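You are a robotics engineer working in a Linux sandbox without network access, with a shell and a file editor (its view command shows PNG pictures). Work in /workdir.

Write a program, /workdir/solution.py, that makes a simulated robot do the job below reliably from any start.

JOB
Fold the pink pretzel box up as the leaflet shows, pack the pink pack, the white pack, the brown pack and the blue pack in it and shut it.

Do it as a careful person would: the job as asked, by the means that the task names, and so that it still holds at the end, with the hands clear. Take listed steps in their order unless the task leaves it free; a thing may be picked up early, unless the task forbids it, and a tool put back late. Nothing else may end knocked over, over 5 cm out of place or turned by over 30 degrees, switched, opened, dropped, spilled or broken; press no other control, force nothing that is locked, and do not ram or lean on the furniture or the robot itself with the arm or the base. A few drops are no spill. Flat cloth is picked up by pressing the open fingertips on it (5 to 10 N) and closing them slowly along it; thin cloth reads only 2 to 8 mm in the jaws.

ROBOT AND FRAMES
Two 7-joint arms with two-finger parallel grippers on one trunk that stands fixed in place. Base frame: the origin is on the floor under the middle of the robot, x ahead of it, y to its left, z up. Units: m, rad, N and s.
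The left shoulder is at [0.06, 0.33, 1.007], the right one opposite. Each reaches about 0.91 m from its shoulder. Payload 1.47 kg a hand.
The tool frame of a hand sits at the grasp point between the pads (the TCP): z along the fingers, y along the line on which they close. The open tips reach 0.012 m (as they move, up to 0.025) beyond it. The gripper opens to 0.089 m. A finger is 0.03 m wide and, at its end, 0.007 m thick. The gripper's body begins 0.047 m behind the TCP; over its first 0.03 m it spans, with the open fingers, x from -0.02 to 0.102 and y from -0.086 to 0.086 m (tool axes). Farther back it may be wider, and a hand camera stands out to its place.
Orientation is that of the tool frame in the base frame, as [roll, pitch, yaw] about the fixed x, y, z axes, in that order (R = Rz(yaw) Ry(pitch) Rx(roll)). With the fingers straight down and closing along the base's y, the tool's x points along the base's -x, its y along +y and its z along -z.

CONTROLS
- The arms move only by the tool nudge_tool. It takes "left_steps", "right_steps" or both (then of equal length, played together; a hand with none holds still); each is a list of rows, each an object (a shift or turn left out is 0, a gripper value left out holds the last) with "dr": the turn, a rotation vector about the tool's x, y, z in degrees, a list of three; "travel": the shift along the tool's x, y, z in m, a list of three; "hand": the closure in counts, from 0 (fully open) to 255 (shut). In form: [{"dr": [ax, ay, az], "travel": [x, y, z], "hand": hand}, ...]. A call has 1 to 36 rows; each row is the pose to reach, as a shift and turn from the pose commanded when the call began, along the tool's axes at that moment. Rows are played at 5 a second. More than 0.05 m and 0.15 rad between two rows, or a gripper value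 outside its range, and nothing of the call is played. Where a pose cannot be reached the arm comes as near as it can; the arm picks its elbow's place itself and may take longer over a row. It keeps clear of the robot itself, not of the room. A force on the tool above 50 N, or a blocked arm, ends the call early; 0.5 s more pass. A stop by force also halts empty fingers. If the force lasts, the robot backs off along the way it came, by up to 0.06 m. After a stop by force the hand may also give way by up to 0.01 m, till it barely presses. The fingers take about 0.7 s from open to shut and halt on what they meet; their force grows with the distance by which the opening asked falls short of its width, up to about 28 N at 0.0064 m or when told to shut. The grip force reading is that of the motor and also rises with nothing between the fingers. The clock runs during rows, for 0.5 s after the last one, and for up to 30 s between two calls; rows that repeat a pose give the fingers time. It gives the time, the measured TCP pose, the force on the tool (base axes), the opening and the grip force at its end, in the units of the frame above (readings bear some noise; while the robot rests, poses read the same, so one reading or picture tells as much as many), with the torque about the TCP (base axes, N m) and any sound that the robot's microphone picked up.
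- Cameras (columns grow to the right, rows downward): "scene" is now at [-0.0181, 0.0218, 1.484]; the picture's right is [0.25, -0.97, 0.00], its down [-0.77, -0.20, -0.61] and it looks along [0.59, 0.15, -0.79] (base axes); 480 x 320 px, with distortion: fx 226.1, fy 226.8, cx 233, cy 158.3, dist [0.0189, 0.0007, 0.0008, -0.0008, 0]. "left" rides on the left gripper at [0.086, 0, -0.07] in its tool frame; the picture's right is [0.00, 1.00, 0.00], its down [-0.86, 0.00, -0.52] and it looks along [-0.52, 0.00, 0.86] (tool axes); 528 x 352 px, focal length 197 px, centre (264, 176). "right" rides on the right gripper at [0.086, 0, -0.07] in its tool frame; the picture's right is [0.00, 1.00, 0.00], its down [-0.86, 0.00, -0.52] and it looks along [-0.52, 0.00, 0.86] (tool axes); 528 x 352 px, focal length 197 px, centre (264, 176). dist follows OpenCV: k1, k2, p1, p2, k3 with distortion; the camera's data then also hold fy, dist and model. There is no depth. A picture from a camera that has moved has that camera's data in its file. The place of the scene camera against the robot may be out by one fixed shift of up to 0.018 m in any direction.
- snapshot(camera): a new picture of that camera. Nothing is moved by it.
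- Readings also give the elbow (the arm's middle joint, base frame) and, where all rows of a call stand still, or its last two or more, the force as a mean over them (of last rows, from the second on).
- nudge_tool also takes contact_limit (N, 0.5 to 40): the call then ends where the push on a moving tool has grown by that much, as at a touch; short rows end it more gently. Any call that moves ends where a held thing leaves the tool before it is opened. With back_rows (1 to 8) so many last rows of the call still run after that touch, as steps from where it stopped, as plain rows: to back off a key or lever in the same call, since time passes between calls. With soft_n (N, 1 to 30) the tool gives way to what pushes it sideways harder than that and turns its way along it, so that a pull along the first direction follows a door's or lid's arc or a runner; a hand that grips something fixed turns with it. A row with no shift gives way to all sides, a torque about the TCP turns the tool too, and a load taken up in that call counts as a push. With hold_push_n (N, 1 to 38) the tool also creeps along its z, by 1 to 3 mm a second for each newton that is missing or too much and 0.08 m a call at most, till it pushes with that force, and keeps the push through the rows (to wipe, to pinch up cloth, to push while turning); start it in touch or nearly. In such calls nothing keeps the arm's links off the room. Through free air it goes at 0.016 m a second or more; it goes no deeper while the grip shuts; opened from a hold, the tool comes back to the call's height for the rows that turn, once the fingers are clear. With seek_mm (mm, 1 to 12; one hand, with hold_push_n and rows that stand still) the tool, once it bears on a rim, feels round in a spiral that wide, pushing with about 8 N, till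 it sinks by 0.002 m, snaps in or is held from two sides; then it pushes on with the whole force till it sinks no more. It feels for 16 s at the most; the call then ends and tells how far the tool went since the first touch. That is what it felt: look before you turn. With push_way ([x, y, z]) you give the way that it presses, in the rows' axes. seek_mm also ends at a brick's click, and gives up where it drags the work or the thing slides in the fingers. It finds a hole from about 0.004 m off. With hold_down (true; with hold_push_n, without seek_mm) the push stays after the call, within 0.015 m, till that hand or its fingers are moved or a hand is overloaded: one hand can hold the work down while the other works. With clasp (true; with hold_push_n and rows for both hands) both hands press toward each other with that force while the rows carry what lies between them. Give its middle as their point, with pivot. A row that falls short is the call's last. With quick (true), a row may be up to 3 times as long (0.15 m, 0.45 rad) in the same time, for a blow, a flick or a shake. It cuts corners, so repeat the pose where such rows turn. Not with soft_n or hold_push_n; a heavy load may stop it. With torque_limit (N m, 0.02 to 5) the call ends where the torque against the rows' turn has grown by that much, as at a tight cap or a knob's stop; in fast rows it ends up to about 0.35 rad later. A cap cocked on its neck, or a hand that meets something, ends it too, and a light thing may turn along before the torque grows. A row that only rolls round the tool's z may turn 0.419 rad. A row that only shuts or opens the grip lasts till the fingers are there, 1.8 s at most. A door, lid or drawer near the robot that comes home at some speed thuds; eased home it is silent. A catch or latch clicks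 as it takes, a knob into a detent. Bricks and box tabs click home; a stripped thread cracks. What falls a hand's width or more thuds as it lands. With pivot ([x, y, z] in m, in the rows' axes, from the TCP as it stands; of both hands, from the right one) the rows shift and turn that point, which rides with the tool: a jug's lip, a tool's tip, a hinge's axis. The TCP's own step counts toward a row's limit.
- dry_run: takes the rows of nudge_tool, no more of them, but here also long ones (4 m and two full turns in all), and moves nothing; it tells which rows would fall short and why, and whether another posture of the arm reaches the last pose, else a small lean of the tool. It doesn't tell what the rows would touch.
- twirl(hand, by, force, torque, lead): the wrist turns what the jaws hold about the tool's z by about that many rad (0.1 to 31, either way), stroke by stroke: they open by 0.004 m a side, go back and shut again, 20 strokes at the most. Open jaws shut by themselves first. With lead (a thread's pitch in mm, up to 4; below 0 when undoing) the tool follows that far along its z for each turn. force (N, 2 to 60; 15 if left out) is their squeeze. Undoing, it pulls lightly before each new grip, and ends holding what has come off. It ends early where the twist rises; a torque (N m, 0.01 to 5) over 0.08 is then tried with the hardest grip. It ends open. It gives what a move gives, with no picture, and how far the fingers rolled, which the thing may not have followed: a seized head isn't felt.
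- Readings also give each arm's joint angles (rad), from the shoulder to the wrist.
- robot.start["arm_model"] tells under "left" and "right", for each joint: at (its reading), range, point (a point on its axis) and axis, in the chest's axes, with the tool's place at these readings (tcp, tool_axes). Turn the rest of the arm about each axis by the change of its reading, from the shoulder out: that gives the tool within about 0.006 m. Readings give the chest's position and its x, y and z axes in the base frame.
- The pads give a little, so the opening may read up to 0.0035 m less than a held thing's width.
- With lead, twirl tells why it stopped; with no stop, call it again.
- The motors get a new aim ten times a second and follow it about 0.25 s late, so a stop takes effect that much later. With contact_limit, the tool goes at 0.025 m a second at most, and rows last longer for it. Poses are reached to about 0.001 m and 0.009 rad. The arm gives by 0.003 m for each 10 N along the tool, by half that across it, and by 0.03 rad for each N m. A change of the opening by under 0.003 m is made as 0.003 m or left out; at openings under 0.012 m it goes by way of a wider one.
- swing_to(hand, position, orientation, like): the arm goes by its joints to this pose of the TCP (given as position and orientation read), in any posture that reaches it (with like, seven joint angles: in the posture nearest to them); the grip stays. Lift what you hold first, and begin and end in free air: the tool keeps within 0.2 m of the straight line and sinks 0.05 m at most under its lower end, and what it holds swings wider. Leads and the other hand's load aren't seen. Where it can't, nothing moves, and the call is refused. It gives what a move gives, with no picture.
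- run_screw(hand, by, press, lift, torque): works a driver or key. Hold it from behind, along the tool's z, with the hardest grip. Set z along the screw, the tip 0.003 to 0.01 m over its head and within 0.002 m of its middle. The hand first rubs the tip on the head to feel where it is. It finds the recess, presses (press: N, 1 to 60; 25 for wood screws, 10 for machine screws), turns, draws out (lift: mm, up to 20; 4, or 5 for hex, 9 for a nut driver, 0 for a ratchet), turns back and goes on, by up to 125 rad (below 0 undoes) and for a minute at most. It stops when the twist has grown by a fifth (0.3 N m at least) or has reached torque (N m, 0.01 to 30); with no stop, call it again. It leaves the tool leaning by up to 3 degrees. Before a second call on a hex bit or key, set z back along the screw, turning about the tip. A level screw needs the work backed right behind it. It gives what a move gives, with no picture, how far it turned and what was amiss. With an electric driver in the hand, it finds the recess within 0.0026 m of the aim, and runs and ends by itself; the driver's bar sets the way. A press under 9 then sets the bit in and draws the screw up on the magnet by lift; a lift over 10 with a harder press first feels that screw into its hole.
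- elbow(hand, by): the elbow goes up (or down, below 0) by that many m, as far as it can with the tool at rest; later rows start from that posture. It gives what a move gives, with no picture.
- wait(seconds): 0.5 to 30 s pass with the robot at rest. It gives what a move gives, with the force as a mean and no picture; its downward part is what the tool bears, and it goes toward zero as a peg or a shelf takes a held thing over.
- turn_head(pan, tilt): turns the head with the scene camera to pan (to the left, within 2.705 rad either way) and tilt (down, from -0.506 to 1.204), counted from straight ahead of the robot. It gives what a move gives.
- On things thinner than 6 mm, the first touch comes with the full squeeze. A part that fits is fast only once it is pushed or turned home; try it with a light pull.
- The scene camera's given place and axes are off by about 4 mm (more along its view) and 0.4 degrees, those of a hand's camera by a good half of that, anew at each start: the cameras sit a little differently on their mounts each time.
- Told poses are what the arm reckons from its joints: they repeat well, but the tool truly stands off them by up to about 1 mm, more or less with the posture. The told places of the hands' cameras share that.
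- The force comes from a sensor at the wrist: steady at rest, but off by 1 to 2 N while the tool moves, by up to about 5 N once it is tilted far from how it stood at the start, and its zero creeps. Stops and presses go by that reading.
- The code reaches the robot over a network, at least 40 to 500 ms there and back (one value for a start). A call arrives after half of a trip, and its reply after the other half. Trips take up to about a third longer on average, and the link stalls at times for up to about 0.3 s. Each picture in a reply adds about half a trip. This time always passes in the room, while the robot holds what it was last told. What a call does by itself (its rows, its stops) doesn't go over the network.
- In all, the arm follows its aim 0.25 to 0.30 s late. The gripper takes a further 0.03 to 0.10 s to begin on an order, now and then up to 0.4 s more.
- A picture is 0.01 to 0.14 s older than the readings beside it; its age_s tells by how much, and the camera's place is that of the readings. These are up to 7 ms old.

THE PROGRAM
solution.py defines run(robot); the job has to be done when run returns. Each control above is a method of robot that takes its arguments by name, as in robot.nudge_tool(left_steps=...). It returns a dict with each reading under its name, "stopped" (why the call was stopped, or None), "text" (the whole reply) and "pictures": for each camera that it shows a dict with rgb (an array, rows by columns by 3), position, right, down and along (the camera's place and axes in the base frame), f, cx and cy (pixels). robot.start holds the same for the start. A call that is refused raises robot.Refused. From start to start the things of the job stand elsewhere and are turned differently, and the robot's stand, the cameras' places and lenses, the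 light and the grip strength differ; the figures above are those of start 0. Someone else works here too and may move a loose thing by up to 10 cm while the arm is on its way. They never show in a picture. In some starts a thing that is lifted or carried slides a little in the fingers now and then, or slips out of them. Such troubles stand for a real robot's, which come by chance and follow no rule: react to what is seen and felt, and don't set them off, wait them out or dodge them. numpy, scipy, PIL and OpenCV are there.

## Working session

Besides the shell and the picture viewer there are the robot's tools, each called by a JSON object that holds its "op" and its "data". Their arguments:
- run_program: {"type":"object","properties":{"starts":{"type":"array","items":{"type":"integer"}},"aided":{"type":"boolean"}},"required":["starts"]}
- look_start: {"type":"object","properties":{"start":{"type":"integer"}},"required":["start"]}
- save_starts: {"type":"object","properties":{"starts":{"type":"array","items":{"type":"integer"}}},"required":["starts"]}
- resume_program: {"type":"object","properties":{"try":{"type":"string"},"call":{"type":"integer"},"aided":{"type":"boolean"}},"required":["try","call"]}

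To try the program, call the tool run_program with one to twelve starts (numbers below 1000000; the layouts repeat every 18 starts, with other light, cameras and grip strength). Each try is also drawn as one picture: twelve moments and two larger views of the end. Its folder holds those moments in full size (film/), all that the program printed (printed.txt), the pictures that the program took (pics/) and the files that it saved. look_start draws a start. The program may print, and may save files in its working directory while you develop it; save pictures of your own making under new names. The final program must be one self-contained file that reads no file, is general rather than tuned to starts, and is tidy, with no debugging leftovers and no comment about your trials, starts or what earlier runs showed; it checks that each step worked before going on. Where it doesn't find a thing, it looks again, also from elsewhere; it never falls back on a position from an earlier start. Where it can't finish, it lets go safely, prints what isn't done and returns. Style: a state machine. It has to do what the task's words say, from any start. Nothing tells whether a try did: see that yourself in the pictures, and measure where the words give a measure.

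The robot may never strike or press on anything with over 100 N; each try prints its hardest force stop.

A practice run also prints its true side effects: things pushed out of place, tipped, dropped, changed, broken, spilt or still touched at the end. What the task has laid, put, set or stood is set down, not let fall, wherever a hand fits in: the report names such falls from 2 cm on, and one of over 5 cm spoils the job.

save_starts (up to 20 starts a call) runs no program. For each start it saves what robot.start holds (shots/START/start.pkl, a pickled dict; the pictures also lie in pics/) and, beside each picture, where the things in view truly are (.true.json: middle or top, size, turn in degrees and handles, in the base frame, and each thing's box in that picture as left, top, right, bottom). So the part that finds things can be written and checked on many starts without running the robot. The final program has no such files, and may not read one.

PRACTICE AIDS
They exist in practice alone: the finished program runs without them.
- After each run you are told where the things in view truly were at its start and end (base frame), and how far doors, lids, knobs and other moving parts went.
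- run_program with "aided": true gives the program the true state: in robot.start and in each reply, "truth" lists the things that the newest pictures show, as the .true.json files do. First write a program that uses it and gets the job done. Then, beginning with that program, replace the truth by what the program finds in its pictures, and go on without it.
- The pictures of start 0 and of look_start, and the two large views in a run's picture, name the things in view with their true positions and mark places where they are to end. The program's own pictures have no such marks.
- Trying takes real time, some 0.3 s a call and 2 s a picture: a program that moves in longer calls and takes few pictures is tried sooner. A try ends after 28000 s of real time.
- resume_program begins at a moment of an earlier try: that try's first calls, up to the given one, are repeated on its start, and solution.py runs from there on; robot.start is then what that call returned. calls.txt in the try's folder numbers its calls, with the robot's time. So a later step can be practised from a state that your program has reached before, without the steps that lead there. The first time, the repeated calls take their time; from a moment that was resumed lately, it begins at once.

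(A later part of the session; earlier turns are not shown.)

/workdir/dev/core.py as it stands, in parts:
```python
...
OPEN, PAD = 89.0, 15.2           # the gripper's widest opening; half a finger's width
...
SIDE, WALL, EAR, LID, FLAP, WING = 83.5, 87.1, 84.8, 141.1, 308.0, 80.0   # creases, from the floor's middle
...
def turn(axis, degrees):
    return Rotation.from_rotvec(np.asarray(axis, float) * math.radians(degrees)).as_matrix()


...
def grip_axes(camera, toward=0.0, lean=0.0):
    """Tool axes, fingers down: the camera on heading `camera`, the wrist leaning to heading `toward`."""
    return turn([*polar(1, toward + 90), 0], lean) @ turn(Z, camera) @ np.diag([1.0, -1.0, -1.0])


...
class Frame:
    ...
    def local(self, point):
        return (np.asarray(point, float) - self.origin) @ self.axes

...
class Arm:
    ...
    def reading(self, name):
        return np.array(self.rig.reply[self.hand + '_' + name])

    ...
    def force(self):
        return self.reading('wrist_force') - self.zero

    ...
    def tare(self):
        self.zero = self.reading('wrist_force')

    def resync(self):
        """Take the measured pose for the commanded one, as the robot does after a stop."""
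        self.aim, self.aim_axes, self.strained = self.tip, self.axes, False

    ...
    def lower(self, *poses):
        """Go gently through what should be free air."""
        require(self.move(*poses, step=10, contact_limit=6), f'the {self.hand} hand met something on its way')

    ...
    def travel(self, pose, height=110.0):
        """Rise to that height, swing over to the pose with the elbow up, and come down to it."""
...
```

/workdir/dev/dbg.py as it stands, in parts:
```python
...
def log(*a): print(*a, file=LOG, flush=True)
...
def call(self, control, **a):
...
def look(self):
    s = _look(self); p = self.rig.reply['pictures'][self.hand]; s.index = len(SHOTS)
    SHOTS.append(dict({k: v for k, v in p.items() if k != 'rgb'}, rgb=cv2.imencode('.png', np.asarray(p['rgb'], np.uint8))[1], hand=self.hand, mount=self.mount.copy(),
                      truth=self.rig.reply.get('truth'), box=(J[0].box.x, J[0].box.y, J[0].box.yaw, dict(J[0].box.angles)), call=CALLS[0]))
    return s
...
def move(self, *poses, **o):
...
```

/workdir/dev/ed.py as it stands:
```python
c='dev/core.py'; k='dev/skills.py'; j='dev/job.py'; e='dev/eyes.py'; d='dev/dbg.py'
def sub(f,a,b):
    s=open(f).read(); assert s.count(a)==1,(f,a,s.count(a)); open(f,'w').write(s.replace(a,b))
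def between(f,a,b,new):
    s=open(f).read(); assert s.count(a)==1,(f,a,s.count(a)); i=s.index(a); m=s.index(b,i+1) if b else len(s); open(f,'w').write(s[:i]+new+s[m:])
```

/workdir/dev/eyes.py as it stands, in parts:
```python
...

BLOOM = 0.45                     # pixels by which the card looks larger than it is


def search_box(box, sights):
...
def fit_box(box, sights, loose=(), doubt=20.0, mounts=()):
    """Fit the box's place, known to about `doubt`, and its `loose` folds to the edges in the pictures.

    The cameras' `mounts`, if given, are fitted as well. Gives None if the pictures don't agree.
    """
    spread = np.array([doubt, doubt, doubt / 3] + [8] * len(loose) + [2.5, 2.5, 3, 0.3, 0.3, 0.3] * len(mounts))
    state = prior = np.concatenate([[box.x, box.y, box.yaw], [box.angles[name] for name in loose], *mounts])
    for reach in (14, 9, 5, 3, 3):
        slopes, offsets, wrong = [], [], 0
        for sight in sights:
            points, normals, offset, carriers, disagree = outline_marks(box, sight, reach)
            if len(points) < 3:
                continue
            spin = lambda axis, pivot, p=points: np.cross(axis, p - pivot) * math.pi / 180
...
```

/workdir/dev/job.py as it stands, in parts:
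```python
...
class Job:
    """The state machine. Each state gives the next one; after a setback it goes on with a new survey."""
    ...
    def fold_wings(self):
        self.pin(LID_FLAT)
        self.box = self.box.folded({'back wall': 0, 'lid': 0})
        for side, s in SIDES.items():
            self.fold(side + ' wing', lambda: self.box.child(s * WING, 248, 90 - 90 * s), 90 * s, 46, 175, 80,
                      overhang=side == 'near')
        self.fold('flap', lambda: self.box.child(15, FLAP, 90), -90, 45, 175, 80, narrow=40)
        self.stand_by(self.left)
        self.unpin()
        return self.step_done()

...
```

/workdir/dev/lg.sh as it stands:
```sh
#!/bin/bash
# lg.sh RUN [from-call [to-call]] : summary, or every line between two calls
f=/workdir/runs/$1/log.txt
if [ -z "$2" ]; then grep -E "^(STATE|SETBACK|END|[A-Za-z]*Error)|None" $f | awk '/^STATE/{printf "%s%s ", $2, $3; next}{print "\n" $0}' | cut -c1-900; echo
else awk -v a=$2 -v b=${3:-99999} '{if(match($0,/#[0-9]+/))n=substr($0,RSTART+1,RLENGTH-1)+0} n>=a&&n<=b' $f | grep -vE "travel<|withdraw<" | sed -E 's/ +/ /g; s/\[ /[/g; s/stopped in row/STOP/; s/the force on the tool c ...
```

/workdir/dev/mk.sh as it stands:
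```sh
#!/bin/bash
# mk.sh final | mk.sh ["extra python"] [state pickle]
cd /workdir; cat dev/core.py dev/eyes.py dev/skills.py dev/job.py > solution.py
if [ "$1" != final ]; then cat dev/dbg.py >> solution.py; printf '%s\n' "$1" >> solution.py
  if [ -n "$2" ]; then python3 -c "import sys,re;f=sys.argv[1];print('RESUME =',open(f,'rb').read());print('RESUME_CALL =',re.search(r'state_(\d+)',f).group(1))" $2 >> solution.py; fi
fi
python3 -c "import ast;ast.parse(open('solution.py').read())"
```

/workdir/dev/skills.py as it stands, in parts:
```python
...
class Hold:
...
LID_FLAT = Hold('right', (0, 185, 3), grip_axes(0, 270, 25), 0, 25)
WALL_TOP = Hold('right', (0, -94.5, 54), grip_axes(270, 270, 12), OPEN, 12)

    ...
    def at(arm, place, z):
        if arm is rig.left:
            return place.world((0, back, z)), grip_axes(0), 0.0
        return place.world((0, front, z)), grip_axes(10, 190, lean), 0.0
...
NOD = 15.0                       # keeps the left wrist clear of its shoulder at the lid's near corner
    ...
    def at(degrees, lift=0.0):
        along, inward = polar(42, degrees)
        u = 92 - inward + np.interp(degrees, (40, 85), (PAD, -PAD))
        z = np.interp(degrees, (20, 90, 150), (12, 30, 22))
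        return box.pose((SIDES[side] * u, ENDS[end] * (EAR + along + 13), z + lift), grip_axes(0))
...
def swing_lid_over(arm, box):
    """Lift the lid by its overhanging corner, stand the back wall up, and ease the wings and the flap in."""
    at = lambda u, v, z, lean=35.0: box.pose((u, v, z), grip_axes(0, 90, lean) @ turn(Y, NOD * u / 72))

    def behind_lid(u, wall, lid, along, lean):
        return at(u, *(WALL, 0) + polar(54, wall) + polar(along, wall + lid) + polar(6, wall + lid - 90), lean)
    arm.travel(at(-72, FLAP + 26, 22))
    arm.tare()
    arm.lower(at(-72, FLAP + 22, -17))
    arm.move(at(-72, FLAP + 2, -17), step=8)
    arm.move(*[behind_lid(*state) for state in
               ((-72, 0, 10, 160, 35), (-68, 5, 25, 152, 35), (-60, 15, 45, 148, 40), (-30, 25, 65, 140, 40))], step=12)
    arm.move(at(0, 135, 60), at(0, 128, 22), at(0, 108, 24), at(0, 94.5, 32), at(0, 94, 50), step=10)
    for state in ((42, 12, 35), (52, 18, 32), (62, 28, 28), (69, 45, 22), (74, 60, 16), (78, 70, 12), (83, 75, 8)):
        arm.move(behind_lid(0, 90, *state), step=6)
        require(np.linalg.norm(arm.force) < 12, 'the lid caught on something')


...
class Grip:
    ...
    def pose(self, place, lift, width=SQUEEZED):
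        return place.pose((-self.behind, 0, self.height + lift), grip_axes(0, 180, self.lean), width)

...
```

```bash
cd /workdir && python3 - <<'EOF'
exec(open('dev/ed.py').read())
sub(e,"[2.5, 2.5, 3, 0.3, 0.3, 0.3] * len(mounts))","MOUNT_PLAY * len(mounts))")
sub(e,"BLOOM = 0.45                     # pixels by which the card looks larger than it is\n",
"BLOOM = 0.45                     # pixels by which the card looks larger than it is\nMOUNT_PLAY = [0.7, 0.7, 0.8, 0.08, 0.08, 0.08]                   # kept small, as the marks of one picture err together\n")
sub(k,"for state in ((42, 12, 35), (52, 18, 32), (62, 28, 28),","for state in ((22, 16, 35), (40, 22, 34), (52, 26, 32), (62, 32, 28),")
EOF
dev/mk.sh "MAX_FAILS=0" runs/077_start4/state_430_shut.pkl
```

```text
(no output)
```

{"op": "resume_program", "data": {"try": "077_start4", "call": 430, "aided": true}}

```text
start 4: the program ran to its end; ended at 894 s after 36 calls; force stops 0; side effects: none; picture: runs/079_start4/film.png
truly, at the start (base frame, m): pink pretzel box middle [0.502, 0.188, 0.741], turned -10.0 degrees; pink pack middle [0.423, -0.148, 0.75], turned 108.0 degrees; pink pretzel box inside top [0.502, 0.19, 0.742], turned -10.0 degrees; white pack middle [0.672, -0.209, 0.75], turned -157.0 degrees; brown pack middle [0.612, -0.057, 0.75], turned -7.0 degrees; blue pack middle [0.563, -0.175, 0.75], turned -71.0 degrees; pink pretzel box left side middle [0.393, 0.208, 0.741], turned to -0.0 degrees (shut 90.0, open 0.0); pink pretzel box left front ear middle [0.373, 0.096, 0.741], turned to -0.0 degrees (shut 90.0, open 0.0); pink pretzel box front wall middle [0.482, 0.076, 0.741], turned to -0.0 degrees (shut 90.0, open 0.0); pink pretzel box wall top middle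 [0.476, 0.047, 0.741], turned to -0.0 degrees (shut 90.0, open 0.0); pink pretzel box inner wall middle [0.471, 0.019, 0.741], turned to -0.0 degrees (shut 90.0, open 0.0); pink pretzel box left back ear middle [0.414, 0.32, 0.741], turned to 0.0 degrees (shut 90.0, open 0.0); pink pretzel box back wall middle [0.523, 0.301, 0.741], turned to -0.0 degrees (shut 90.0, open 0.0); pink pretzel box right side middle [0.611, 0.168, 0.741], turned to -0.0 degrees (shut 90.0, open 0.0); pink pretzel box right front ear middle [0.59, 0.056, 0.741], turned to -0.0 degrees (shut 90.0, open 0.0); white tray middle [0.51, -0.34, 0.75], turned -90.0 degrees
truly, at the end (base frame, m): pink pretzel box middle [0.437, -0.024, 0.741], turned 16.0 degrees; pink pretzel box wall top middle [0.46, -0.106, 0.795], turned to 85.4 degrees (shut 90.0, open 0.0); pink pretzel box lid flap middle [0.458, -0.1, 0.783], turned to 90.5 degrees (shut 90.0, open 0.0); pink pretzel box front wall middle [0.461, -0.108, 0.768], turned to 89.5 degrees (shut 90.0, open 0.0); white tray middle [0.51, -0.34, 0.75], turned -90.0 degrees; pink pretzel box lid middle [0.435, -0.019, 0.8], turned to 88.6 degrees (shut 90.0, open 0.0); pink pretzel box right lid wing middle [0.514, -0.002, 0.779], turned to 90.0 degrees (shut 90.0, open 0.0); pink pretzel box left lid wing middle [0.36, -0.045, 0.779], turned to 91.0 degrees (shut 90.0, open 0.0); pink pretzel box right side middle [0.517, -0.002, 0.768], turned to 90.2 degrees (shut 90.0, open 0.0); pink pretzel box left side middle [0.357, -0.047, 0.768], turned to 89.6 degrees (shut 90.0, open 0.0); pink pretzel box back wall middle [0.413, 0.061, 0.768], turned to 87.6 degrees (shut 90.0, open 0.0)
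truly, parts that move: pink pretzel box left side turns from 90 (shut) to 0 (open) degrees: -0 at the start, -0 to 89.6 on the way, 89.6 at the end; pink pretzel box left front ear turns from 90 (shut) to 0 (open) degrees: -0 at the start, -0 to 90.9 on the way, 89.6 at the end; pink pretzel box front wall turns from 90 (shut) to 0 (open) degrees: -0 at the start, -0 to 90.6 on the way, 89.5 at the end; pink pretzel box wall top turns from 90 (shut) to 0 (open) degrees: -0 at the start, -0 to 85.4 on the way, 85.4 at the end; pink pretzel box inner wall turns from 90 (shut) to 0 (open) degrees: -0 at the start, -0 to 93.8 on the way, 93.8 at the end; pink pretzel box left back ear turns from 90 (shut) to 0 (open) degrees: 0 at the start, 0 to 95.2 on the way, 95.1 at the end; pink pretzel box back wall turns from 90 (shut) to 0 (open) degrees: -0 at the start, -0 to 90.5 on the way, 87.6 at the end; pink pretzel box right side turns from 90 (shut) to 0 (open) degrees: -0 at the start, -0 to 90.3 on the way, 90.2 at the end
Done.
```

```bash
cd /workdir && dev/lg.sh 079_start4 448 | cut -c1-180
```

```text
 #448 t859 l move<swing_lid_over [-29.7 141.6 163.3] F[0.3 0.2 0. ] w0.0 li=38 
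 #449 t864 l move<swing_lid_over [0. 94.4 49.4] F[0.1 1. -0.5] w0.0 bw=84 fbe=89 li=23 
 #450 t866 l move<swing_lid_over [-0.1 86.6 70.9] F[0.4 0.7 -0.1] w0.0 li=28 
 #451 t867 l move<swing_lid_over [0. 77.5 74.4] F[-0. 0.7 0.2] w0.0 li=33 bw=88 
 #452 t868 l move<swing_lid_over [0.6 70.2 75.1] F[0.6 0.9 0.3] w0.0 li=39 
 #453 t870 l move<swing_lid_over [-0.2 61.3 74.3] F[0.2 1.1 0.5] w0.0 li=52 
 #454 t871 l move<swing_lid_over [0.4 47.2 76.1] F[0.3 0.7 0.6] w0.0 li=62 
 #455 t873 l move<swing_lid_over [0.3 31. 76.6] F[0.2 0.6 0.8] w0.0 fl=95 li=69 
 #456 t874 l move<swing_lid_over [0.4 20.1 74.5] F[0.3 0.5 0.8] w0.0 fl=99 li=74 
 #457 t875 l move<swing_lid_over [0.2 13.2 68.8] F[0. -0.2 0.2] w0.0 li=80 
 #458 t879 r move<shut [-5. -205.9 124.9] F[0.2 0. 0.2] w88.8 
 #459 t882 l move<press_lid_home [0.3 -55.2 68. ] F[0. 0.1 0. ] w0.0 fl=94 li=85 
 #460 t885 l move<press [-0. -55.6 51.2] F[-1.5 3.3 8. ] w0.0 fl=89 li=92 
 #461 t887 l move<withdraw [-0. -55.7 76.5] F[-0.1 -0.2 0.2] w0.0 li=89 
 #462 t888 l move<withdraw [0.2 -55.4 109.8] F[0.2 -0.1 -0.1] w0.0 
 #463 t890 l stand_by<shut [10.2 290.7 164.9] F[0.1 -0.5 0.2] w0.0 
 #465 t893 r stand_by<shut [10.4 -189.9 165.2] F[0. 0.1 0.1] w88.8 
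 READ [4] lid 88.0 88.6
END 893.3 []
```

```bash
cd /workdir && python3 - <<'EOF'
exec(open('dev/ed.py').read())
sub(k,"grip_axes(270, 270, 12), OPEN, 12)","grip_axes(270, 270, 12), OPEN, 16)")
sub(j,"-90, 45, 175, 80, narrow=40)","-90, 45, 140, 58, narrow=40)")
EOF
ls runs/077_start0/state*; dev/mk.sh "MAX_FAILS=0
def nofill(self): return self.step_done()
nofill.__name__='fill'; Job.fill=nofill" runs/077_start0/state_*_fold_wings.pkl
```

```text
runs/077_start0/state_0_survey.pkl
runs/077_start0/state_110_fold_sides.pkl
runs/077_start0/state_13_clear.pkl
runs/077_start0/state_140_fold_ears.pkl
runs/077_start0/state_183_raise_front.pkl
runs/077_start0/state_191_lock_front.pkl
runs/077_start0/state_244_align.pkl
runs/077_start0/state_256_raise_back.pkl
runs/077_start0/state_25_clear.pkl
runs/077_start0/state_300_fold_wings.pkl
runs/077_start0/state_350_fill.pkl
runs/077_start0/state_373_fill.pkl
runs/077_start0/state_38_clear.pkl
runs/077_start0/state_396_fill.pkl
runs/077_start0/state_419_fill.pkl
runs/077_start0/state_436_shut.pkl
runs/077_start0/state_51_clear.pkl
runs/077_start0/state_64_clear.pkl
runs/077_start0/state_77_align.pkl
runs/077_start0/state_77_clear.pkl
```

{"op": "resume_program", "data": {"try": "077_start0", "call": 300, "aided": true}}

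```text
start 0: the program ran to its end; ended at 739 s after 73 calls; force stops 0; side effects: wb box front is still touched; wb box roll is still touched; wb box lid is still touched; wb box flap is still touched; picture: runs/080_start0/film.png
truly, at the start (base frame, m): pink pretzel box middle [0.529, 0.304, 0.741], turned -11.0 degrees; pink pack middle [0.572, 0.051, 0.75], turned -117.0 degrees; pink pretzel box inside top [0.529, 0.305, 0.742], turned -11.0 degrees; white pack middle [0.582, -0.062, 0.75], turned 173.0 degrees; brown pack middle [0.721, 0.142, 0.75], turned 111.0 degrees; blue pack middle [0.457, -0.044, 0.75], turned -59.0 degrees; pink pretzel box left side middle [0.42, 0.324, 0.741], turned to -0.0 degrees (shut 90.0, open 0.0); pink pretzel box left front ear middle [0.4, 0.212, 0.741], turned to -0.0 degrees (shut 90.0, open 0.0); pink pretzel box left back ear middle [0.442, 0.436, 0.741], turned to 0.0 degrees (shut 90.0, open 0.0); pink pretzel box front wall middle [0.508, 0.191, 0.741], turned to -0.0 degrees (shut 90.0, open 0.0); pink pretzel box back wall middle [0.55, 0.416, 0.741], turned to -0.0 degrees (shut 90.0, open 0.0); pink pretzel box wall top middle [0.503, 0.163, 0.741], turned to -0.0 degrees (shut 90.0, open 0.0); pink pretzel box inner wall middle [0.498, 0.134, 0.741], turned to -0.0 degrees (shut 90.0, open 0.0); pink pretzel box right side middle [0.638, 0.284, 0.741], turned to -0.0 degrees (shut 90.0, open 0.0); pink pretzel box left lid wing middle [0.471, 0.547, 0.741], turned to 0.0 degrees (shut 90.0, open 0.0); pink pretzel box right front ear middle [0.617, 0.172, 0.741], turned to -0.0 degrees (shut 90.0, open 0.0)
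truly, at the end (base frame, m): pink pretzel box middle [0.537, 0.009, 0.741], turned 18.0 degrees; pink pack middle [0.476, -0.425, 0.75], turned -180.0 degrees; pink pretzel box inside top [0.537, 0.01, 0.742], turned 18.0 degrees; white pack middle [0.62, -0.425, 0.75], turned -180.0 degrees; brown pack middle [0.488, -0.565, 0.75], turned 90.0 degrees; blue pack middle [0.444, -0.215, 0.75], turned -89.0 degrees; pink pretzel box wall top middle [0.563, -0.071, 0.795], turned to 85.8 degrees (shut 90.0, open 0.0); pink pretzel box front wall middle [0.564, -0.074, 0.768], turned to 90.5 degrees (shut 90.0, open 0.0); pink pretzel box inner wall middle [0.562, -0.069, 0.769], turned to 93.4 degrees (shut 90.0, open 0.0); pink pretzel box lid middle [0.527, 0.041, 0.86], turned to 37.5 degrees (shut 90.0, open 0.0); pink pretzel box back wall middle [0.511, 0.092, 0.768], turned to 91.2 degrees (shut 90.0, open 0.0); pink pretzel box left back ear middle [0.461, 0.06, 0.768], turned to 116.9 degrees (shut 90.0, open 0.0); pink pretzel box right back ear middle [0.573, 0.094, 0.768], turned to 120.4 degrees (shut 90.0, open 0.0); pink pretzel box right lid wing middle [0.609, 0.047, 0.85], turned to 91.9 degrees (shut 90.0, open 0.0); pink pretzel box left lid wing middle [0.457, -0.001, 0.85], turned to 89.9 degrees (shut 90.0, open 0.0); pink pretzel box lid flap middle [0.55, -0.029, 0.919], turned to 68.5 degrees (shut 90.0, open 0.0)
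truly, parts that move: pink pretzel box left side turns from 90 (shut) to 0 (open) degrees: -0 at the start, -0 to 143.4 on the way, 90.1 at the end; pink pretzel box left front ear turns from 90 (shut) to 0 (open) degrees: -0 at the start, -9.6 to 164 on the way, 90.9 at the end; pink pretzel box left back ear turns from 90 (shut) to 0 (open) degrees: 0 at the start, -9.6 to 172 on the way, 116.9 at the end; pink pretzel box front wall turns from 90 (shut) to 0 (open) degrees: -0 at the start, -0 to 96.1 on the way, 90.5 at the end; pink pretzel box back wall turns from 90 (shut) to 0 (open) degrees: -0 at the start, -2.9 to 91.2 on the way, 91.2 at the end; pink pretzel box wall top turns from 90 (shut) to 0 (open) degrees: -0 at the start, -0.1 to 88.4 on the way, 85.8 at the end; pink pretzel box inner wall turns from 90 (shut) to 0 (open) degrees: -0 at the start, -0 to 107.7 on the way, 93.4 at the end; pink pretzel box right side turns from 90 (shut) to 0 (open) degrees: -0 at the start, -0 to 141.2 on the way, 89 at the end
ABORT shut the lid caught on something
Not done: the lid is not shut.
```

```bash
cd /workdir && dev/lg.sh 080_start0 340 | cut -c1-160
```

```text
 #340 t677 l move<press [15.8 304.2 0.6] F[-3.3 5.5 14. ] w90.1 
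 #341 t682 l move<fold_panel [15.1 265.9 38.4] F[0.9 0.6 1.5] w40.3 fl=133 
 #342 t684 l move<fold_panel [14.7 279.4 63.6] F[0.4 -0.3 -0.1] w88.9 fl=68 
 #343 t686 l move<fold [15.2 316.5 151.1] F[0.3 -0.3 -0.1] w88.9 
 READ [6] flap 68.0 68.2
 FIT [6] [530 20 18.2] [54, 55] err [-0.3 0.6] 0.0 fl=68(68) fbe=90(93) fw=92(92) nbe=94(92) nw=91(90) 
 #345 t688 l stand_by<fold_wings [9.8 290.2 165.3] F[0.5 -0.4 -0.2] w88.9 
 #347 t691 r move<withdraw [0.6 185.3 18.9] F[0.2 0.3 0.3] w0.0 
 #348 t692 r move<withdraw [-0.8 185.8 109.8] F[-0.1 0. 0. ] w0.0 
 #349 t694 r stand_by<unpin [10.1 -190.5 164.9] F[0.3 0.7 0.2] w0.0 
STATE shut #350 t694
 FIT [9] [531 20 18.4] [99, 99] err [0.7 0. ] 0.4 fl=68(68) fbe=90 fw=92(92) nbe=96 nw=91(90) 
 #352 t698 r pin<shut [-0.4 -94.6 109.8] F[-0. -0.4 -0.1] w0.0 
 #353 t700 r move<travel [-0.5 -92.2 98. ] F[-0.2 0.1 0. ] w88.9 
 FIT [10] [531 20 18.3] [99, 99] err [0.3 -0.2] 0.3 fl=68(68) fbe=90 fw=92(92) nbe=96 nw=90 
 #355 t702 r move<apply [-0. -94.3 76. ] F[-0.3 0.1 0.2] w88.9 
 #356 t703 r move<lower [-0.1 -94.2 60.2] F[0.1 -0.3 0. ] w88.9 
 #357 t706 r move<press [1.3 -94.2 53.8] F[-2.6 -0.6 8.1] w89.3 
 #358 t707 r move<settle_on [-0.3 -94.5 53.7] F[2.2 0.6 6.1] w89.3 
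 #359 t709 r move<press [-0.2 -94.4 53.2] F[-2.2 -0. 16.4] w89.7 
 #360 t710 r move<settle_on [-0.8 -94.4 53.2] F[1.2 0.2 13.6] w89.7 
 #361 t712 r move<press [-0.8 -94.4 53.2] F[-0.9 0.2 16.1] w89.7 
 FIT [11] [530 20 18.4] [101, 102] err [-0.2 0.3] 0.3 fl=69(68) fbe=90 fw=92(92) nbe=97 nw=90 
 #363 t715 l swing_lid_over<shut [-71.1 334.8 110.2] F[1.1 0.4 -0.3] w88.9 
 #364 t716 l move<travel [-68. 341.2 32. ] F[0.9 0.2 0.7] w0.0 
 #365 t719 l move<lower [-71.9 330. -17.6] F[0.3 0.1 -0.7] w0.0 
 #366 t720 l move<swing_lid_over [-70.9 312.5 -15.8] F[-0.7 7. 2.1] w0.0 fl=81 
 #367 t726 l move<swing_lid_over [-30.4 141.5 162.8] F[-0. 0.5 -0.7] w0.0 fl=69 li=40 
 #368 t731 l move<swing_lid_over [-0.3 94.3 49.4] F[0.2 1.1 -0.9] w0.0 bw=84 li=25 
 #369 t733 l move<swing_lid_over [0.6 86.6 71.1] F[-0.1 0.4 -0.5] w0.0 li=30 
 #370 t734 l move<swing_lid_over [0.6 78. 75.1] F[0.4 0.8 -0.1] w0.0 li=34 bw=87 
 #371 t736 l move<swing_lid_over [0.4 70.5 74.9] F[-0.6 2. 0.1] w0.0 li=38 bw=90 
 #372 t737 l move<swing_lid_over [2.1 67.2 75.1] F[-1.1 11.5 2.6] w0.0 fbe=100 nbe=100 
 #373 t738 l move<swing_lid_over [4.2 58.7 75.4] F[-0.5 20.2 4.8] w0.0 nbe=117 fbe=120 
SETBACK shut the lid caught on something
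END 738.4 ['shut']
```

```bash
cd /workdir && ls runs/080_start0 runs/080_start0/film runs/080_start0/pics | head -70; grep -E "#37[0-3]" runs/080_start0/texts.txt
```

```text
runs/080_start0:
calls.txt
film
film.png
log.txt
pics
printed.txt
shots.pkl
solution.py
state_300_fold_wings.pkl
state_350_shut.pkl
texts.txt

runs/080_start0/film:
00_0s.png
01_27s.png
02_66s.png
03_91s.png
04_133s.png
05_169s.png
06_241s.png
07_301s.png
08_420s.png
09_518s.png
10_677s.png
11_739s.png

runs/080_start0/pics:
351_right.json
351_right.png
353_left.json
353_left.png
355_left.json
355_left.png
364_left.json
364_left.png
375_left.json
375_left.png
383_left.json
383_left.png
394_left.json
394_left.png
396_left.json
396_left.png
400_right.json
400_right.png
401_left.json
401_left.png
404_left.json
404_left.png
412_left.json
412_left.png
#370 nudge_tool 
#371 nudge_tool 
#372 nudge_tool 
#373 nudge_tool 
```

View /workdir/runs/080_start0/film.png

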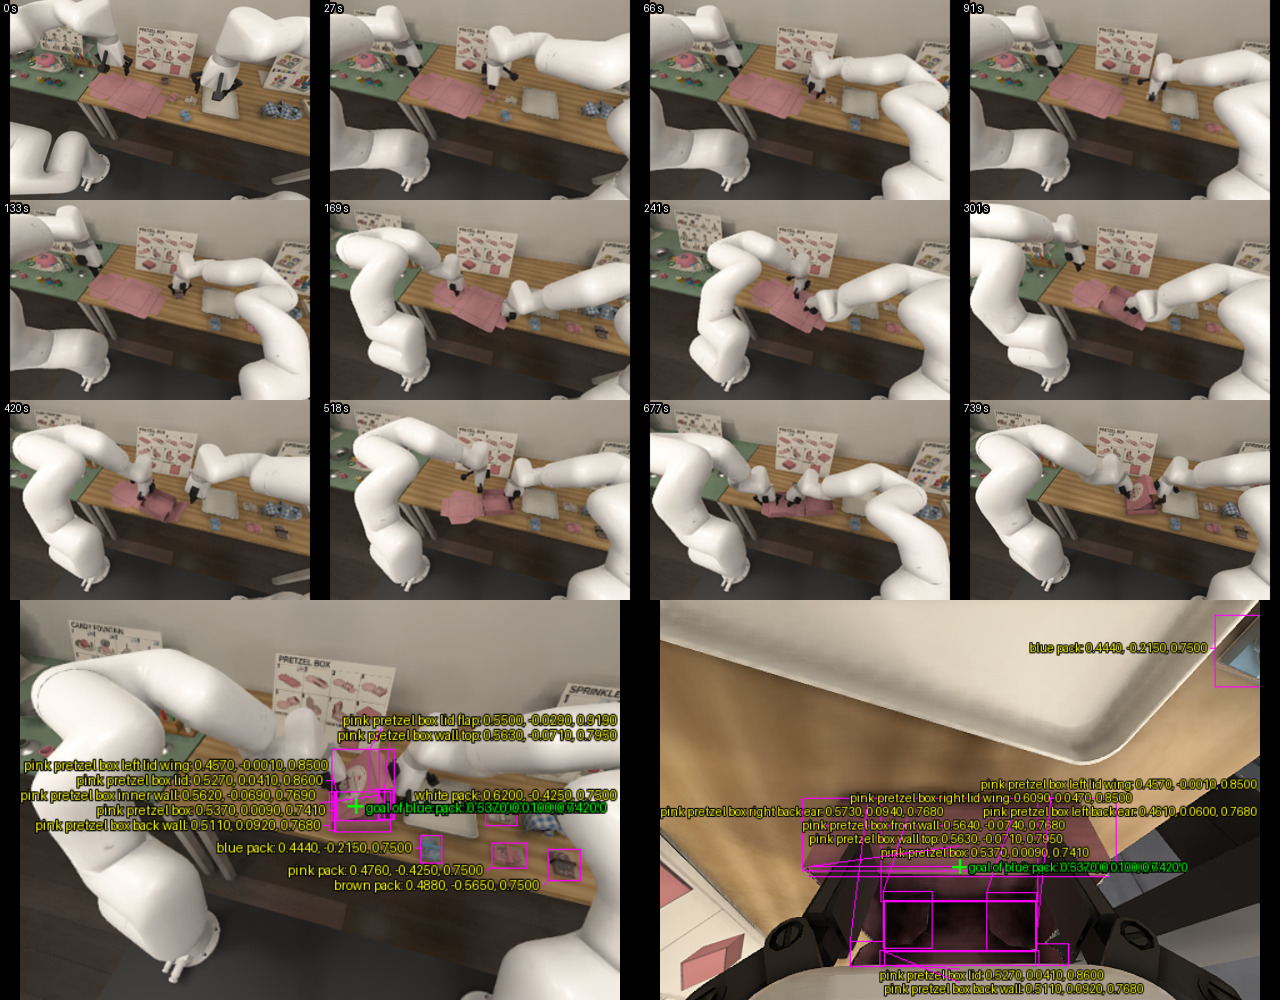

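```bash
cd /workdir && cat > /tmp/x.py <<'EOF'
def exp(self):
    rig=self.rig
    for a in (self.left,self.right): a.resync(); log(a.hand, self.box.local(a.tip), a.force@self.box.axes, a.reading('wrist_torque')@self.box.axes*10, a.reading('joint angles'))
    rig.call('turn_head',pan=0.0,tilt=0.85)
    p = rig.call('snapshot', camera='scene')['pictures']['scene']; cv2.imwrite('sc.png', cv2.resize(np.asarray(p['rgb'], np.uint8)[90:230,150:330, ::-1],None,fx=6,fy=6,interpolation=cv2.INTER_CUBIC))
    self.left.look()
exp.__name__='shut'; Job.shut=exp
EOF
dev/mk.sh "$(cat /tmp/x.py)" runs/080_start0/state_350_shut.pkl; tail -3 runs/080_start0/calls.txt | cut -c1-200
```

```text
371 735.6 s nudge_tool
372 736.9 s nudge_tool
373 738.4 s nudge_tool
```

{"op": "resume_program", "data": {"try": "080_start0", "call": 372, "aided": true}}

```text
start 0: the program ran to its end; ended at 740 s after 3 calls; force stops 0; side effects: wb box front is still touched; wb box roll is still touched; wb box lid is still touched; wb box flap is still touched; picture: runs/081_start0/film.png
truly, at the start (base frame, m): pink pretzel box middle [0.529, 0.304, 0.741], turned -11.0 degrees; pink pack middle [0.572, 0.051, 0.75], turned -117.0 degrees; pink pretzel box inside top [0.529, 0.305, 0.742], turned -11.0 degrees; white pack middle [0.582, -0.062, 0.75], turned 173.0 degrees; brown pack middle [0.721, 0.142, 0.75], turned 111.0 degrees; blue pack middle [0.457, -0.044, 0.75], turned -59.0 degrees; pink pretzel box left side middle [0.42, 0.324, 0.741], turned to -0.0 degrees (shut 90.0, open 0.0); pink pretzel box left front ear middle [0.4, 0.212, 0.741], turned to -0.0 degrees (shut 90.0, open 0.0); pink pretzel box left back ear middle [0.442, 0.436, 0.741], turned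 to 0.0 degrees (shut 90.0, open 0.0); pink pretzel box front wall middle [0.508, 0.191, 0.741], turned to -0.0 degrees (shut 90.0, open 0.0); pink pretzel box back wall middle [0.55, 0.416, 0.741], turned to -0.0 degrees (shut 90.0, open 0.0); pink pretzel box wall top middle [0.503, 0.163, 0.741], turned to -0.0 degrees (shut 90.0, open 0.0); pink pretzel box inner wall middle [0.498, 0.134, 0.741], turned to -0.0 degrees (shut 90.0, open 0.0); pink pretzel box right side middle [0.638, 0.284, 0.741], turned to -0.0 degrees (shut 90.0, open 0.0); pink pretzel box left lid wing middle [0.471, 0.547, 0.741], turned to 0.0 degrees (shut 90.0, open 0.0); pink pretzel box right front ear middle [0.617, 0.172, 0.741], turned to -0.0 degrees (shut 90.0, open 0.0)
truly, at the end (base frame, m): pink pretzel box middle [0.534, 0.016, 0.741], turned 18.0 degrees; pink pack middle [0.476, -0.425, 0.75], turned -180.0 degrees; white pack middle [0.62, -0.425, 0.75], turned -180.0 degrees; brown pack middle [0.488, -0.565, 0.75], turned 90.0 degrees; blue pack middle [0.444, -0.215, 0.75], turned -89.0 degrees; pink pretzel box wall top middle [0.559, -0.064, 0.795], turned to 85.8 degrees (shut 90.0, open 0.0); pink pretzel box front wall middle [0.56, -0.067, 0.768], turned to 90.4 degrees (shut 90.0, open 0.0); pink pretzel box inner wall middle [0.559, -0.062, 0.769], turned to 93.4 degrees (shut 90.0, open 0.0); pink pretzel box lid middle [0.523, 0.048, 0.86], turned to 37.9 degrees (shut 90.0, open 0.0); pink pretzel box right front ear middle [0.611, -0.048, 0.768], turned to 90.7 degrees (shut 90.0, open 0.0); pink pretzel box back wall middle [0.507, 0.098, 0.768], turned to 90.9 degrees (shut 90.0, open 0.0); pink pretzel box right back ear middle [0.564, 0.105, 0.768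], turned to 108.5 degrees (shut 90.0, open 0.0); pink pretzel box left back ear middle [0.457, 0.071, 0.768], turned to 107.5 degrees (shut 90.0, open 0.0); pink pretzel box right lid wing middle [0.604, 0.054, 0.85], turned to 91.9 degrees (shut 90.0, open 0.0); pink pretzel box left lid wing middle [0.453, 0.005, 0.85], turned to 89.9 degrees (shut 90.0, open 0.0); pink pretzel box lid flap middle [0.546, -0.023, 0.918], turned to 67.9 degrees (shut 90.0, open 0.0)
truly, parts that move: pink pretzel box left side turns from 90 (shut) to 0 (open) degrees: -0 at the start, -0 to 90.2 on the way, 90.1 at the end; pink pretzel box left front ear turns from 90 (shut) to 0 (open) degrees: -0 at the start, -0 to -0 on the way, -0 at the end; pink pretzel box left back ear turns from 90 (shut) to 0 (open) degrees: 0 at the start, 0 to 107.5 on the way, 107.5 at the end; pink pretzel box front wall turns from 90 (shut) to 0 (open) degrees: -0 at the start, -0 to 90.5 on the way, 90.4 at the end; pink pretzel box back wall turns from 90 (shut) to 0 (open) degrees: -0 at the start, -0.1 to 90.9 on the way, 90.9 at the end; pink pretzel box wall top turns from 90 (shut) to 0 (open) degrees: -0 at the start, -0 to 85.8 on the way, 85.8 at the end; pink pretzel box inner wall turns from 90 (shut) to 0 (open) degrees: -0 at the start, -0 to 93.4 on the way, 93.4 at the end; pink pretzel box right side turns from 90 (shut) to 0 (open) degrees: -0 at the start, -0 to 89.1 on the way, 89.1 at the end
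Not done: the lid is not shut.
```

```bash
cd /workdir && cat runs/081_start0/log.txt
```

```text
left [ 2.9 73.1 85.6] [-0.2 11.8  3.3] [ 0.5  1.3 -1.2] [0.2 0.2 0.3 2.3 0.8 0.4 0. ]
right [  0.9 -95.4  40.6] [-2.2 -4.1 17.3] [ 3.3 -0.5 -1.5] [ 0.4  0.5 -0.   1.9  0.3  0.8  1.4]
END 738.4 ['shut']
```

View /workdir/runs/081_start0/sc.png

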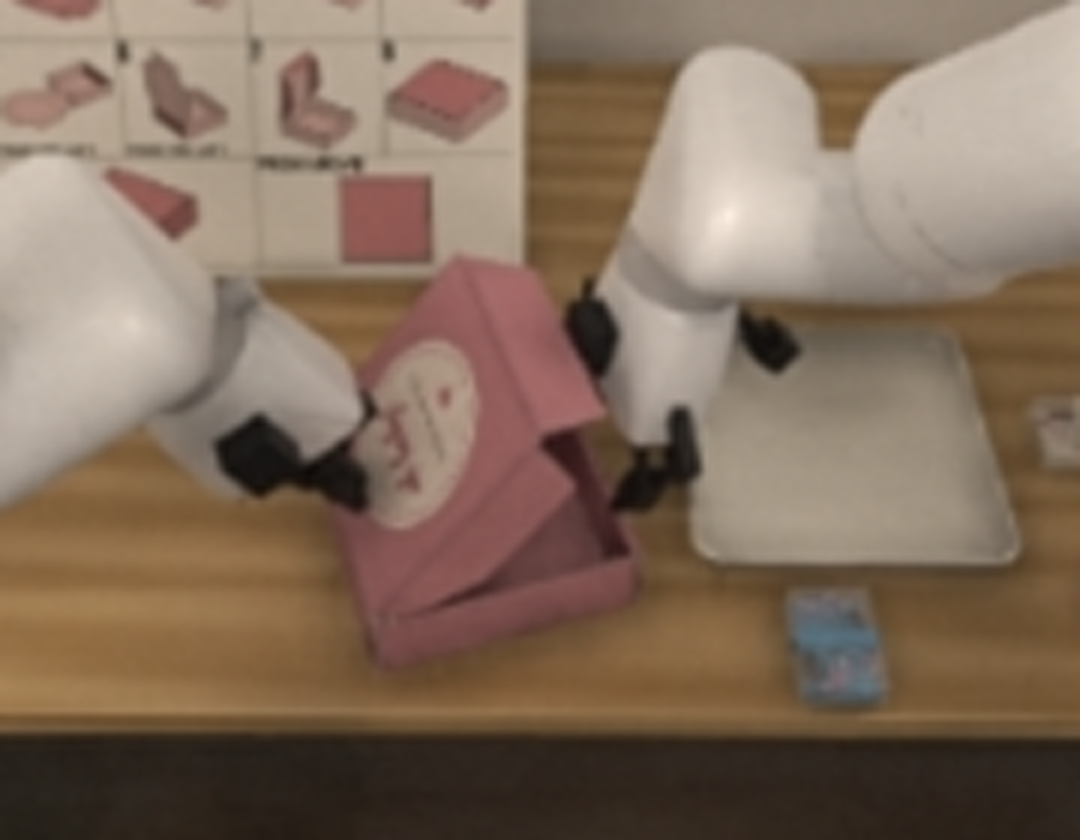

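```bash
cd /workdir && cat dev/reach.py | head -60; python3 - <<'EOF'
exec(open('dev/ed.py').read())
sub(k,"(0, -94.5, 54), grip_axes(270, 270, 12), OPEN, 16)","(0, -94, 53), grip_axes(270, 270, 19), OPEN, 16)")
sub(j,"-90, 45, 140, 58, narrow=40)","-90, 45, 160, 72, narrow=40)")
sub(k,"at = lambda u, v, z, lean=35.0: box.pose((u, v, z), grip_axes(0, 90, lean) @ turn(Y, NOD * u / 72))","at = lambda u, v, z, lean=35.0: box.pose((u, v, z), grip_axes(0, 90, lean) @ turn(Y, NOD * u / 72))")
sub(k,"""    arm.travel(at(-72, FLAP + 26, 22))
    arm.tare()
    arm.lower(at(-72, FLAP + 22, -17))
    arm.move(at(-72, FLAP + 2, -17), step=8)
""","""    arm.travel(at(-72, FLAP + 30, 22, 40))
    arm.tare()
    arm.lower(at(-72, FLAP + 24, -14, 40))
    arm.move(at(-72, FLAP + 3, -14, 40), step=8)
""")
sub(k,"((-72, 0, 10, 160, 35), (-68, 5, 25, 152, 35),","((-72, 0, 10, 160, 40), (-68, 5, 25, 152, 40),")
EOF
dev/mk.sh "MAX_FAILS=0
def nofill(self): return self.step_done()
nofill.__name__='fill'; Job.fill=nofill" runs/077_start0/state_*_fold_wings.pkl
```

```text
# dry-runs every state with a perfect mock robot and reports joint margins by my own IK
import pickle,sys,collections
for f in ('core','eyes','skills','job'): exec(open(f'/workdir/dev/{f}.py').read())
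st=pickle.load(open('/workdir/shots/7/start.pkl','rb'))
def require(*a): pass
class Mock:
    Refused=KeyError
    def __init__(s): s.start=dict(st); s.r={k:v for k,v in st.items()}; s.out=collections.OrderedDict()
    def put(s,h,p,R,w=None,check=True):
        s.r[h+'_position']=p/1000; s.r[h+'_orientation']=Rotation.from_matrix(R).as_euler('xyz')
        if w is not None: s.r[h+'_width']=w/1000
        if not check: return
        K=getattr(job,h).kinematics; q,ok=K.inverse(p,R); f=sys._getframe(2); names=[]
        while f: names.append(f.f_code.co_name); f=f.f_back
        names=[n for n in names if n not in('call','move','lower','travel','press','withdraw','glide','<module>','move_both','settle_on','apply')] or ['main']
        m=np.minimum(q-K.range[:,0],K.range[:,1]-q); o=s.out.setdefault((h[0],names[0],names[-1]),[9,0,9,9])
        if m.min()<o[0]: o[0],o[1]=m.min(),m.argmin()+1
        o[2]=min(o[2],abs(q[5])); o[3]=min(o[3],q[3])
    def nudge_tool(s,**a):
        for h in('left','right'):
            if h+'_steps' in a:
                p=np.array(s.r[h+'_position'])*1000; R=Rotation.from_euler('xyz',s.r[h+'_orientation']).as_matrix(); rows=a[h+'_steps']
                for i,r in enumerate(rows): s.put(h,p+R@np.array(r['travel'])*1000,R@turn(r['dr'],1),OPEN*(1-r['hand']/255),check=(len(rows)-1-i)%2==0)
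        return s.r
    def swing_to(s,hand,position,orientation,like): s.put(hand,np.array(position)*1000,Rotation.from_euler('xyz',orientation).as_matrix()); return s.r
    def elbow(s,**a): return s.r
Arm.look=lambda s:None
def fit_box(box,*a,**k): return box
def read_fold(box,s,name): return box.folded({name:90})
def find_stowed(*a): return []
for edge,yl in eval(sys.argv[1]):
    m=Mock(); job=Job(m); job.table=Table.__new__(Table); job.table.edge,job.table.left_end=edge,yl
    job.box=job.box.at(job.station(False))
    for step in ('fold_sides','fold_ears','raise_front','lock_front','raise_back','fold_wings','fill','shut'):
        if step=='raise_back': job.unpin(); job.box=job.box.at(job.station(True))
        if step=='fill':
            for n,(spot,push,behind) in STOWAGE.items(): g=job.box.child(*spot); job.right.travel(Grip(0,behind).pose(g,66,50)); set_pack_down(job.right,g,Grip(0,behind)); push and push_pack(job.right,g,push)
            job.look_inside(); job.todo.pop(0); continue
        if step=='shut': job.box=job.box.folded({'lid':0})
        getattr(job,step)()
    print(edge,yl)
    for k,o in m.out.items():
        if o[0]<0.13 or o[2]<0.22 or o[3]<0.9: print('  ',*k,f'margin {o[0]:.2f} (j{o[1]}) q6 {o[2]:.2f} q4min {o[3]:.2f}')
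```

{"op": "resume_program", "data": {"try": "077_start0", "call": 300, "aided": true}}

```text
start 0: the program ran to its end; ended at 744 s after 74 calls; force stops 0; side effects: wb box front is still touched; wb box roll is still touched; wb box lid is still touched; wb box flap is still touched; picture: runs/082_start0/film.png
truly, at the start (base frame, m): pink pretzel box middle [0.529, 0.304, 0.741], turned -11.0 degrees; pink pack middle [0.572, 0.051, 0.75], turned -117.0 degrees; pink pretzel box inside top [0.529, 0.305, 0.742], turned -11.0 degrees; white pack middle [0.582, -0.062, 0.75], turned 173.0 degrees; brown pack middle [0.721, 0.142, 0.75], turned 111.0 degrees; blue pack middle [0.457, -0.044, 0.75], turned -59.0 degrees; pink pretzel box left side middle [0.42, 0.324, 0.741], turned to -0.0 degrees (shut 90.0, open 0.0); pink pretzel box left front ear middle [0.4, 0.212, 0.741], turned to -0.0 degrees (shut 90.0, open 0.0); pink pretzel box left back ear middle [0.442, 0.436, 0.741], turned to 0.0 degrees (shut 90.0, open 0.0); pink pretzel box front wall middle [0.508, 0.191, 0.741], turned to -0.0 degrees (shut 90.0, open 0.0); pink pretzel box back wall middle [0.55, 0.416, 0.741], turned to -0.0 degrees (shut 90.0, open 0.0); pink pretzel box wall top middle [0.503, 0.163, 0.741], turned to -0.0 degrees (shut 90.0, open 0.0); pink pretzel box inner wall middle [0.498, 0.134, 0.741], turned to -0.0 degrees (shut 90.0, open 0.0); pink pretzel box right side middle [0.638, 0.284, 0.741], turned to -0.0 degrees (shut 90.0, open 0.0); pink pretzel box left lid wing middle [0.471, 0.547, 0.741], turned to 0.0 degrees (shut 90.0, open 0.0); pink pretzel box right front ear middle [0.617, 0.172, 0.741], turned to -0.0 degrees (shut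 90.0, open 0.0)
truly, at the end (base frame, m): pink pretzel box middle [0.534, 0.016, 0.741], turned 18.0 degrees; pink pack middle [0.476, -0.425, 0.75], turned -180.0 degrees; pink pretzel box inside top [0.534, 0.017, 0.742], turned 18.0 degrees; white pack middle [0.62, -0.425, 0.75], turned -180.0 degrees; brown pack middle [0.488, -0.565, 0.75], turned 90.0 degrees; blue pack middle [0.444, -0.215, 0.75], turned -89.0 degrees; pink pretzel box wall top middle [0.559, -0.065, 0.795], turned to 85.8 degrees (shut 90.0, open 0.0); pink pretzel box front wall middle [0.56, -0.067, 0.768], turned to 90.4 degrees (shut 90.0, open 0.0); pink pretzel box lid middle [0.53, 0.027, 0.834], turned to 61.5 degrees (shut 90.0, open 0.0); pink pretzel box inner wall middle [0.559, -0.062, 0.769], turned to 93.4 degrees (shut 90.0, open 0.0); pink pretzel box lid flap middle [0.557, -0.057, 0.854], turned to 79.0 degrees (shut 90.0, open 0.0); pink pretzel box left front ear middle [0.508, -0.081, 0.768], turned to 90.0 degrees (shut 90.0, open 0.0); pink pretzel box back wall middle [0.508, 0.098, 0.768], turned to 90.9 degrees (shut 90.0, open 0.0); pink pretzel box right lid wing middle [0.61, 0.039, 0.816], turned to 91.0 degrees (shut 90.0, open 0.0); pink pretzel box right back ear middle [0.565, 0.105, 0.768], turned to 108.4 degrees (shut 90.0, open 0.0); pink pretzel box left back ear middle [0.458, 0.071, 0.768], turned to 107.4 degrees (shut 90.0, open 0.0)
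truly, parts that move: pink pretzel box left side turns from 90 (shut) to 0 (open) degrees: -0 at the start, -0 to 90.2 on the way, 90.1 at the end; pink pretzel box left front ear turns from 90 (shut) to 0 (open) degrees: -0 at the start, -0 to 90 on the way, 90 at the end; pink pretzel box left back ear turns from 90 (shut) to 0 (open) degrees: 0 at the start, 0 to 107.4 on the way, 107.4 at the end; pink pretzel box front wall turns from 90 (shut) to 0 (open) degrees: -0 at the start, -0 to 90.5 on the way, 90.4 at the end; pink pretzel box back wall turns from 90 (shut) to 0 (open) degrees: -0 at the start, -0.1 to 90.9 on the way, 90.9 at the end; pink pretzel box wall top turns from 90 (shut) to 0 (open) degrees: -0 at the start, -0 to 85.8 on the way, 85.8 at the end; pink pretzel box inner wall turns from 90 (shut) to 0 (open) degrees: -0 at the start, -0 to 93.4 on the way, 93.4 at the end; pink pretzel box right side turns from 90 (shut) to 0 (open) degrees: -0 at the start, -0 to 89.1 on the way, 89 at the end
ABORT shut the lid caught on something
Not done: the lid is not shut.
```

```bash
cd /workdir && dev/lg.sh 082_start0 341 | grep -v FIT | cut -c1-160
```

```text
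 #341 t684 l move<fold_panel [15.5 260.3 29.6] F[-0.9 0.1 1.8] w39.9 fl=151 
 #342 t686 l move<fold_panel [15.2 279.8 64.8] F[-0.4 -0.5 0.1] w88.9 fl=79 
 #343 t688 l move<fold [15.1 315.7 150. ] F[-0.4 -0.8 -0.2] w88.9 
 READ [6] flap 80.0 78.6
 #345 t690 l stand_by<fold_wings [10.7 289.8 165. ] F[-0.3 -0.5 0.1] w88.9 
 #347 t693 r move<withdraw [1. 186.1 18.9] F[-0.1 -0.2 -0.2] w0.0 
 #348 t695 r move<withdraw [0.1 186.3 109. ] F[-0.1 0.3 -0.5] w0.0 
 #349 t696 r stand_by<unpin [10.2 -190.2 165.7] F[0.1 -0.3 0.6] w0.0 
STATE shut #350 t696
 #352 t700 r pin<shut [0.6 -94. 109.9] F[-0.1 -0.5 0. ] w0.0 
 #353 t702 r move<travel [-0. -90.1 98.7] F[-0.4 -0.3 0.1] w88.9 
 #355 t704 r move<apply [0.5 -93.5 75.4] F[0.1 -0.3 -0.1] w88.9 
 #356 t705 r move<lower [0. -93.9 59.4] F[-0.6 0.3 -0.1] w88.9 
 #357 t708 r move<press [1.3 -93.7 53. ] F[-2.8 -0.1 8.3] w89.3 
 #358 t709 r move<settle_on [-0.8 -94.5 52.7] F[1.8 0.6 5.5] w89.3 
 #359 t711 r move<press [-0.1 -94.5 52.5] F[-2.5 0.2 16.1] w89.7 
 #360 t712 r move<settle_on [-0.9 -94.5 52.5] F[-1.5 -0.1 15.8] w89.7 
 #361 t714 r move<press [-0.9 -94.5 52.5] F[-1.6 0.1 15.7] w89.7 
 #363 t717 l swing_lid_over<shut [-72.2 338.3 109.8] F[0. 0.4 0.5] w88.9 
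 #364 t718 l move<travel [-69.3 346. 30.4] F[-0.1 0.3 0.6] w0.0 
 #365 t721 l move<lower [-72.2 332. -14.4] F[0.5 -0.1 -0.2] w0.0 
 #366 t722 l move<swing_lid_over [-71.8 311.3 -14.6] F[-0.2 0.4 -0.3] w0.0 
 #367 t728 l move<swing_lid_over [-30.5 141.9 163.1] F[0.6 0.4 0. ] w0.0 li=40 
 #368 t734 l move<swing_lid_over [0.2 93.6 50.5] F[0.5 0.9 -0.5] w0.0 bw=83 li=24 
 #369 t736 l move<swing_lid_over [0.5 86.6 71.8] F[0.5 0.5 -0.3] w0.0 li=29 
 #370 t737 l move<swing_lid_over [0.6 76.9 74.5] F[0.2 0.6 -0.1] w0.0 li=34 bw=86 
 #371 t739 l move<swing_lid_over [0.3 70.1 74.9] F[0.5 0.7 -0.2] w0.0 li=38 bw=89 
 #372 t741 l move<swing_lid_over [0.2 61.5 74.8] F[0.4 -0.1 0.6] w0.0 li=48 
 #373 t742 l move<swing_lid_over [-0.7 47.2 75.8] F[-0.2 -0.2 0.5] w0.0 li=60 
 #374 t744 l move<swing_lid_over [1.9 36.3 79.1] F[-2. 11.3 7.6] w0.0 fbe=105 nbe=105 
SETBACK shut the lid caught on something
END 743.9 ['shut']
```

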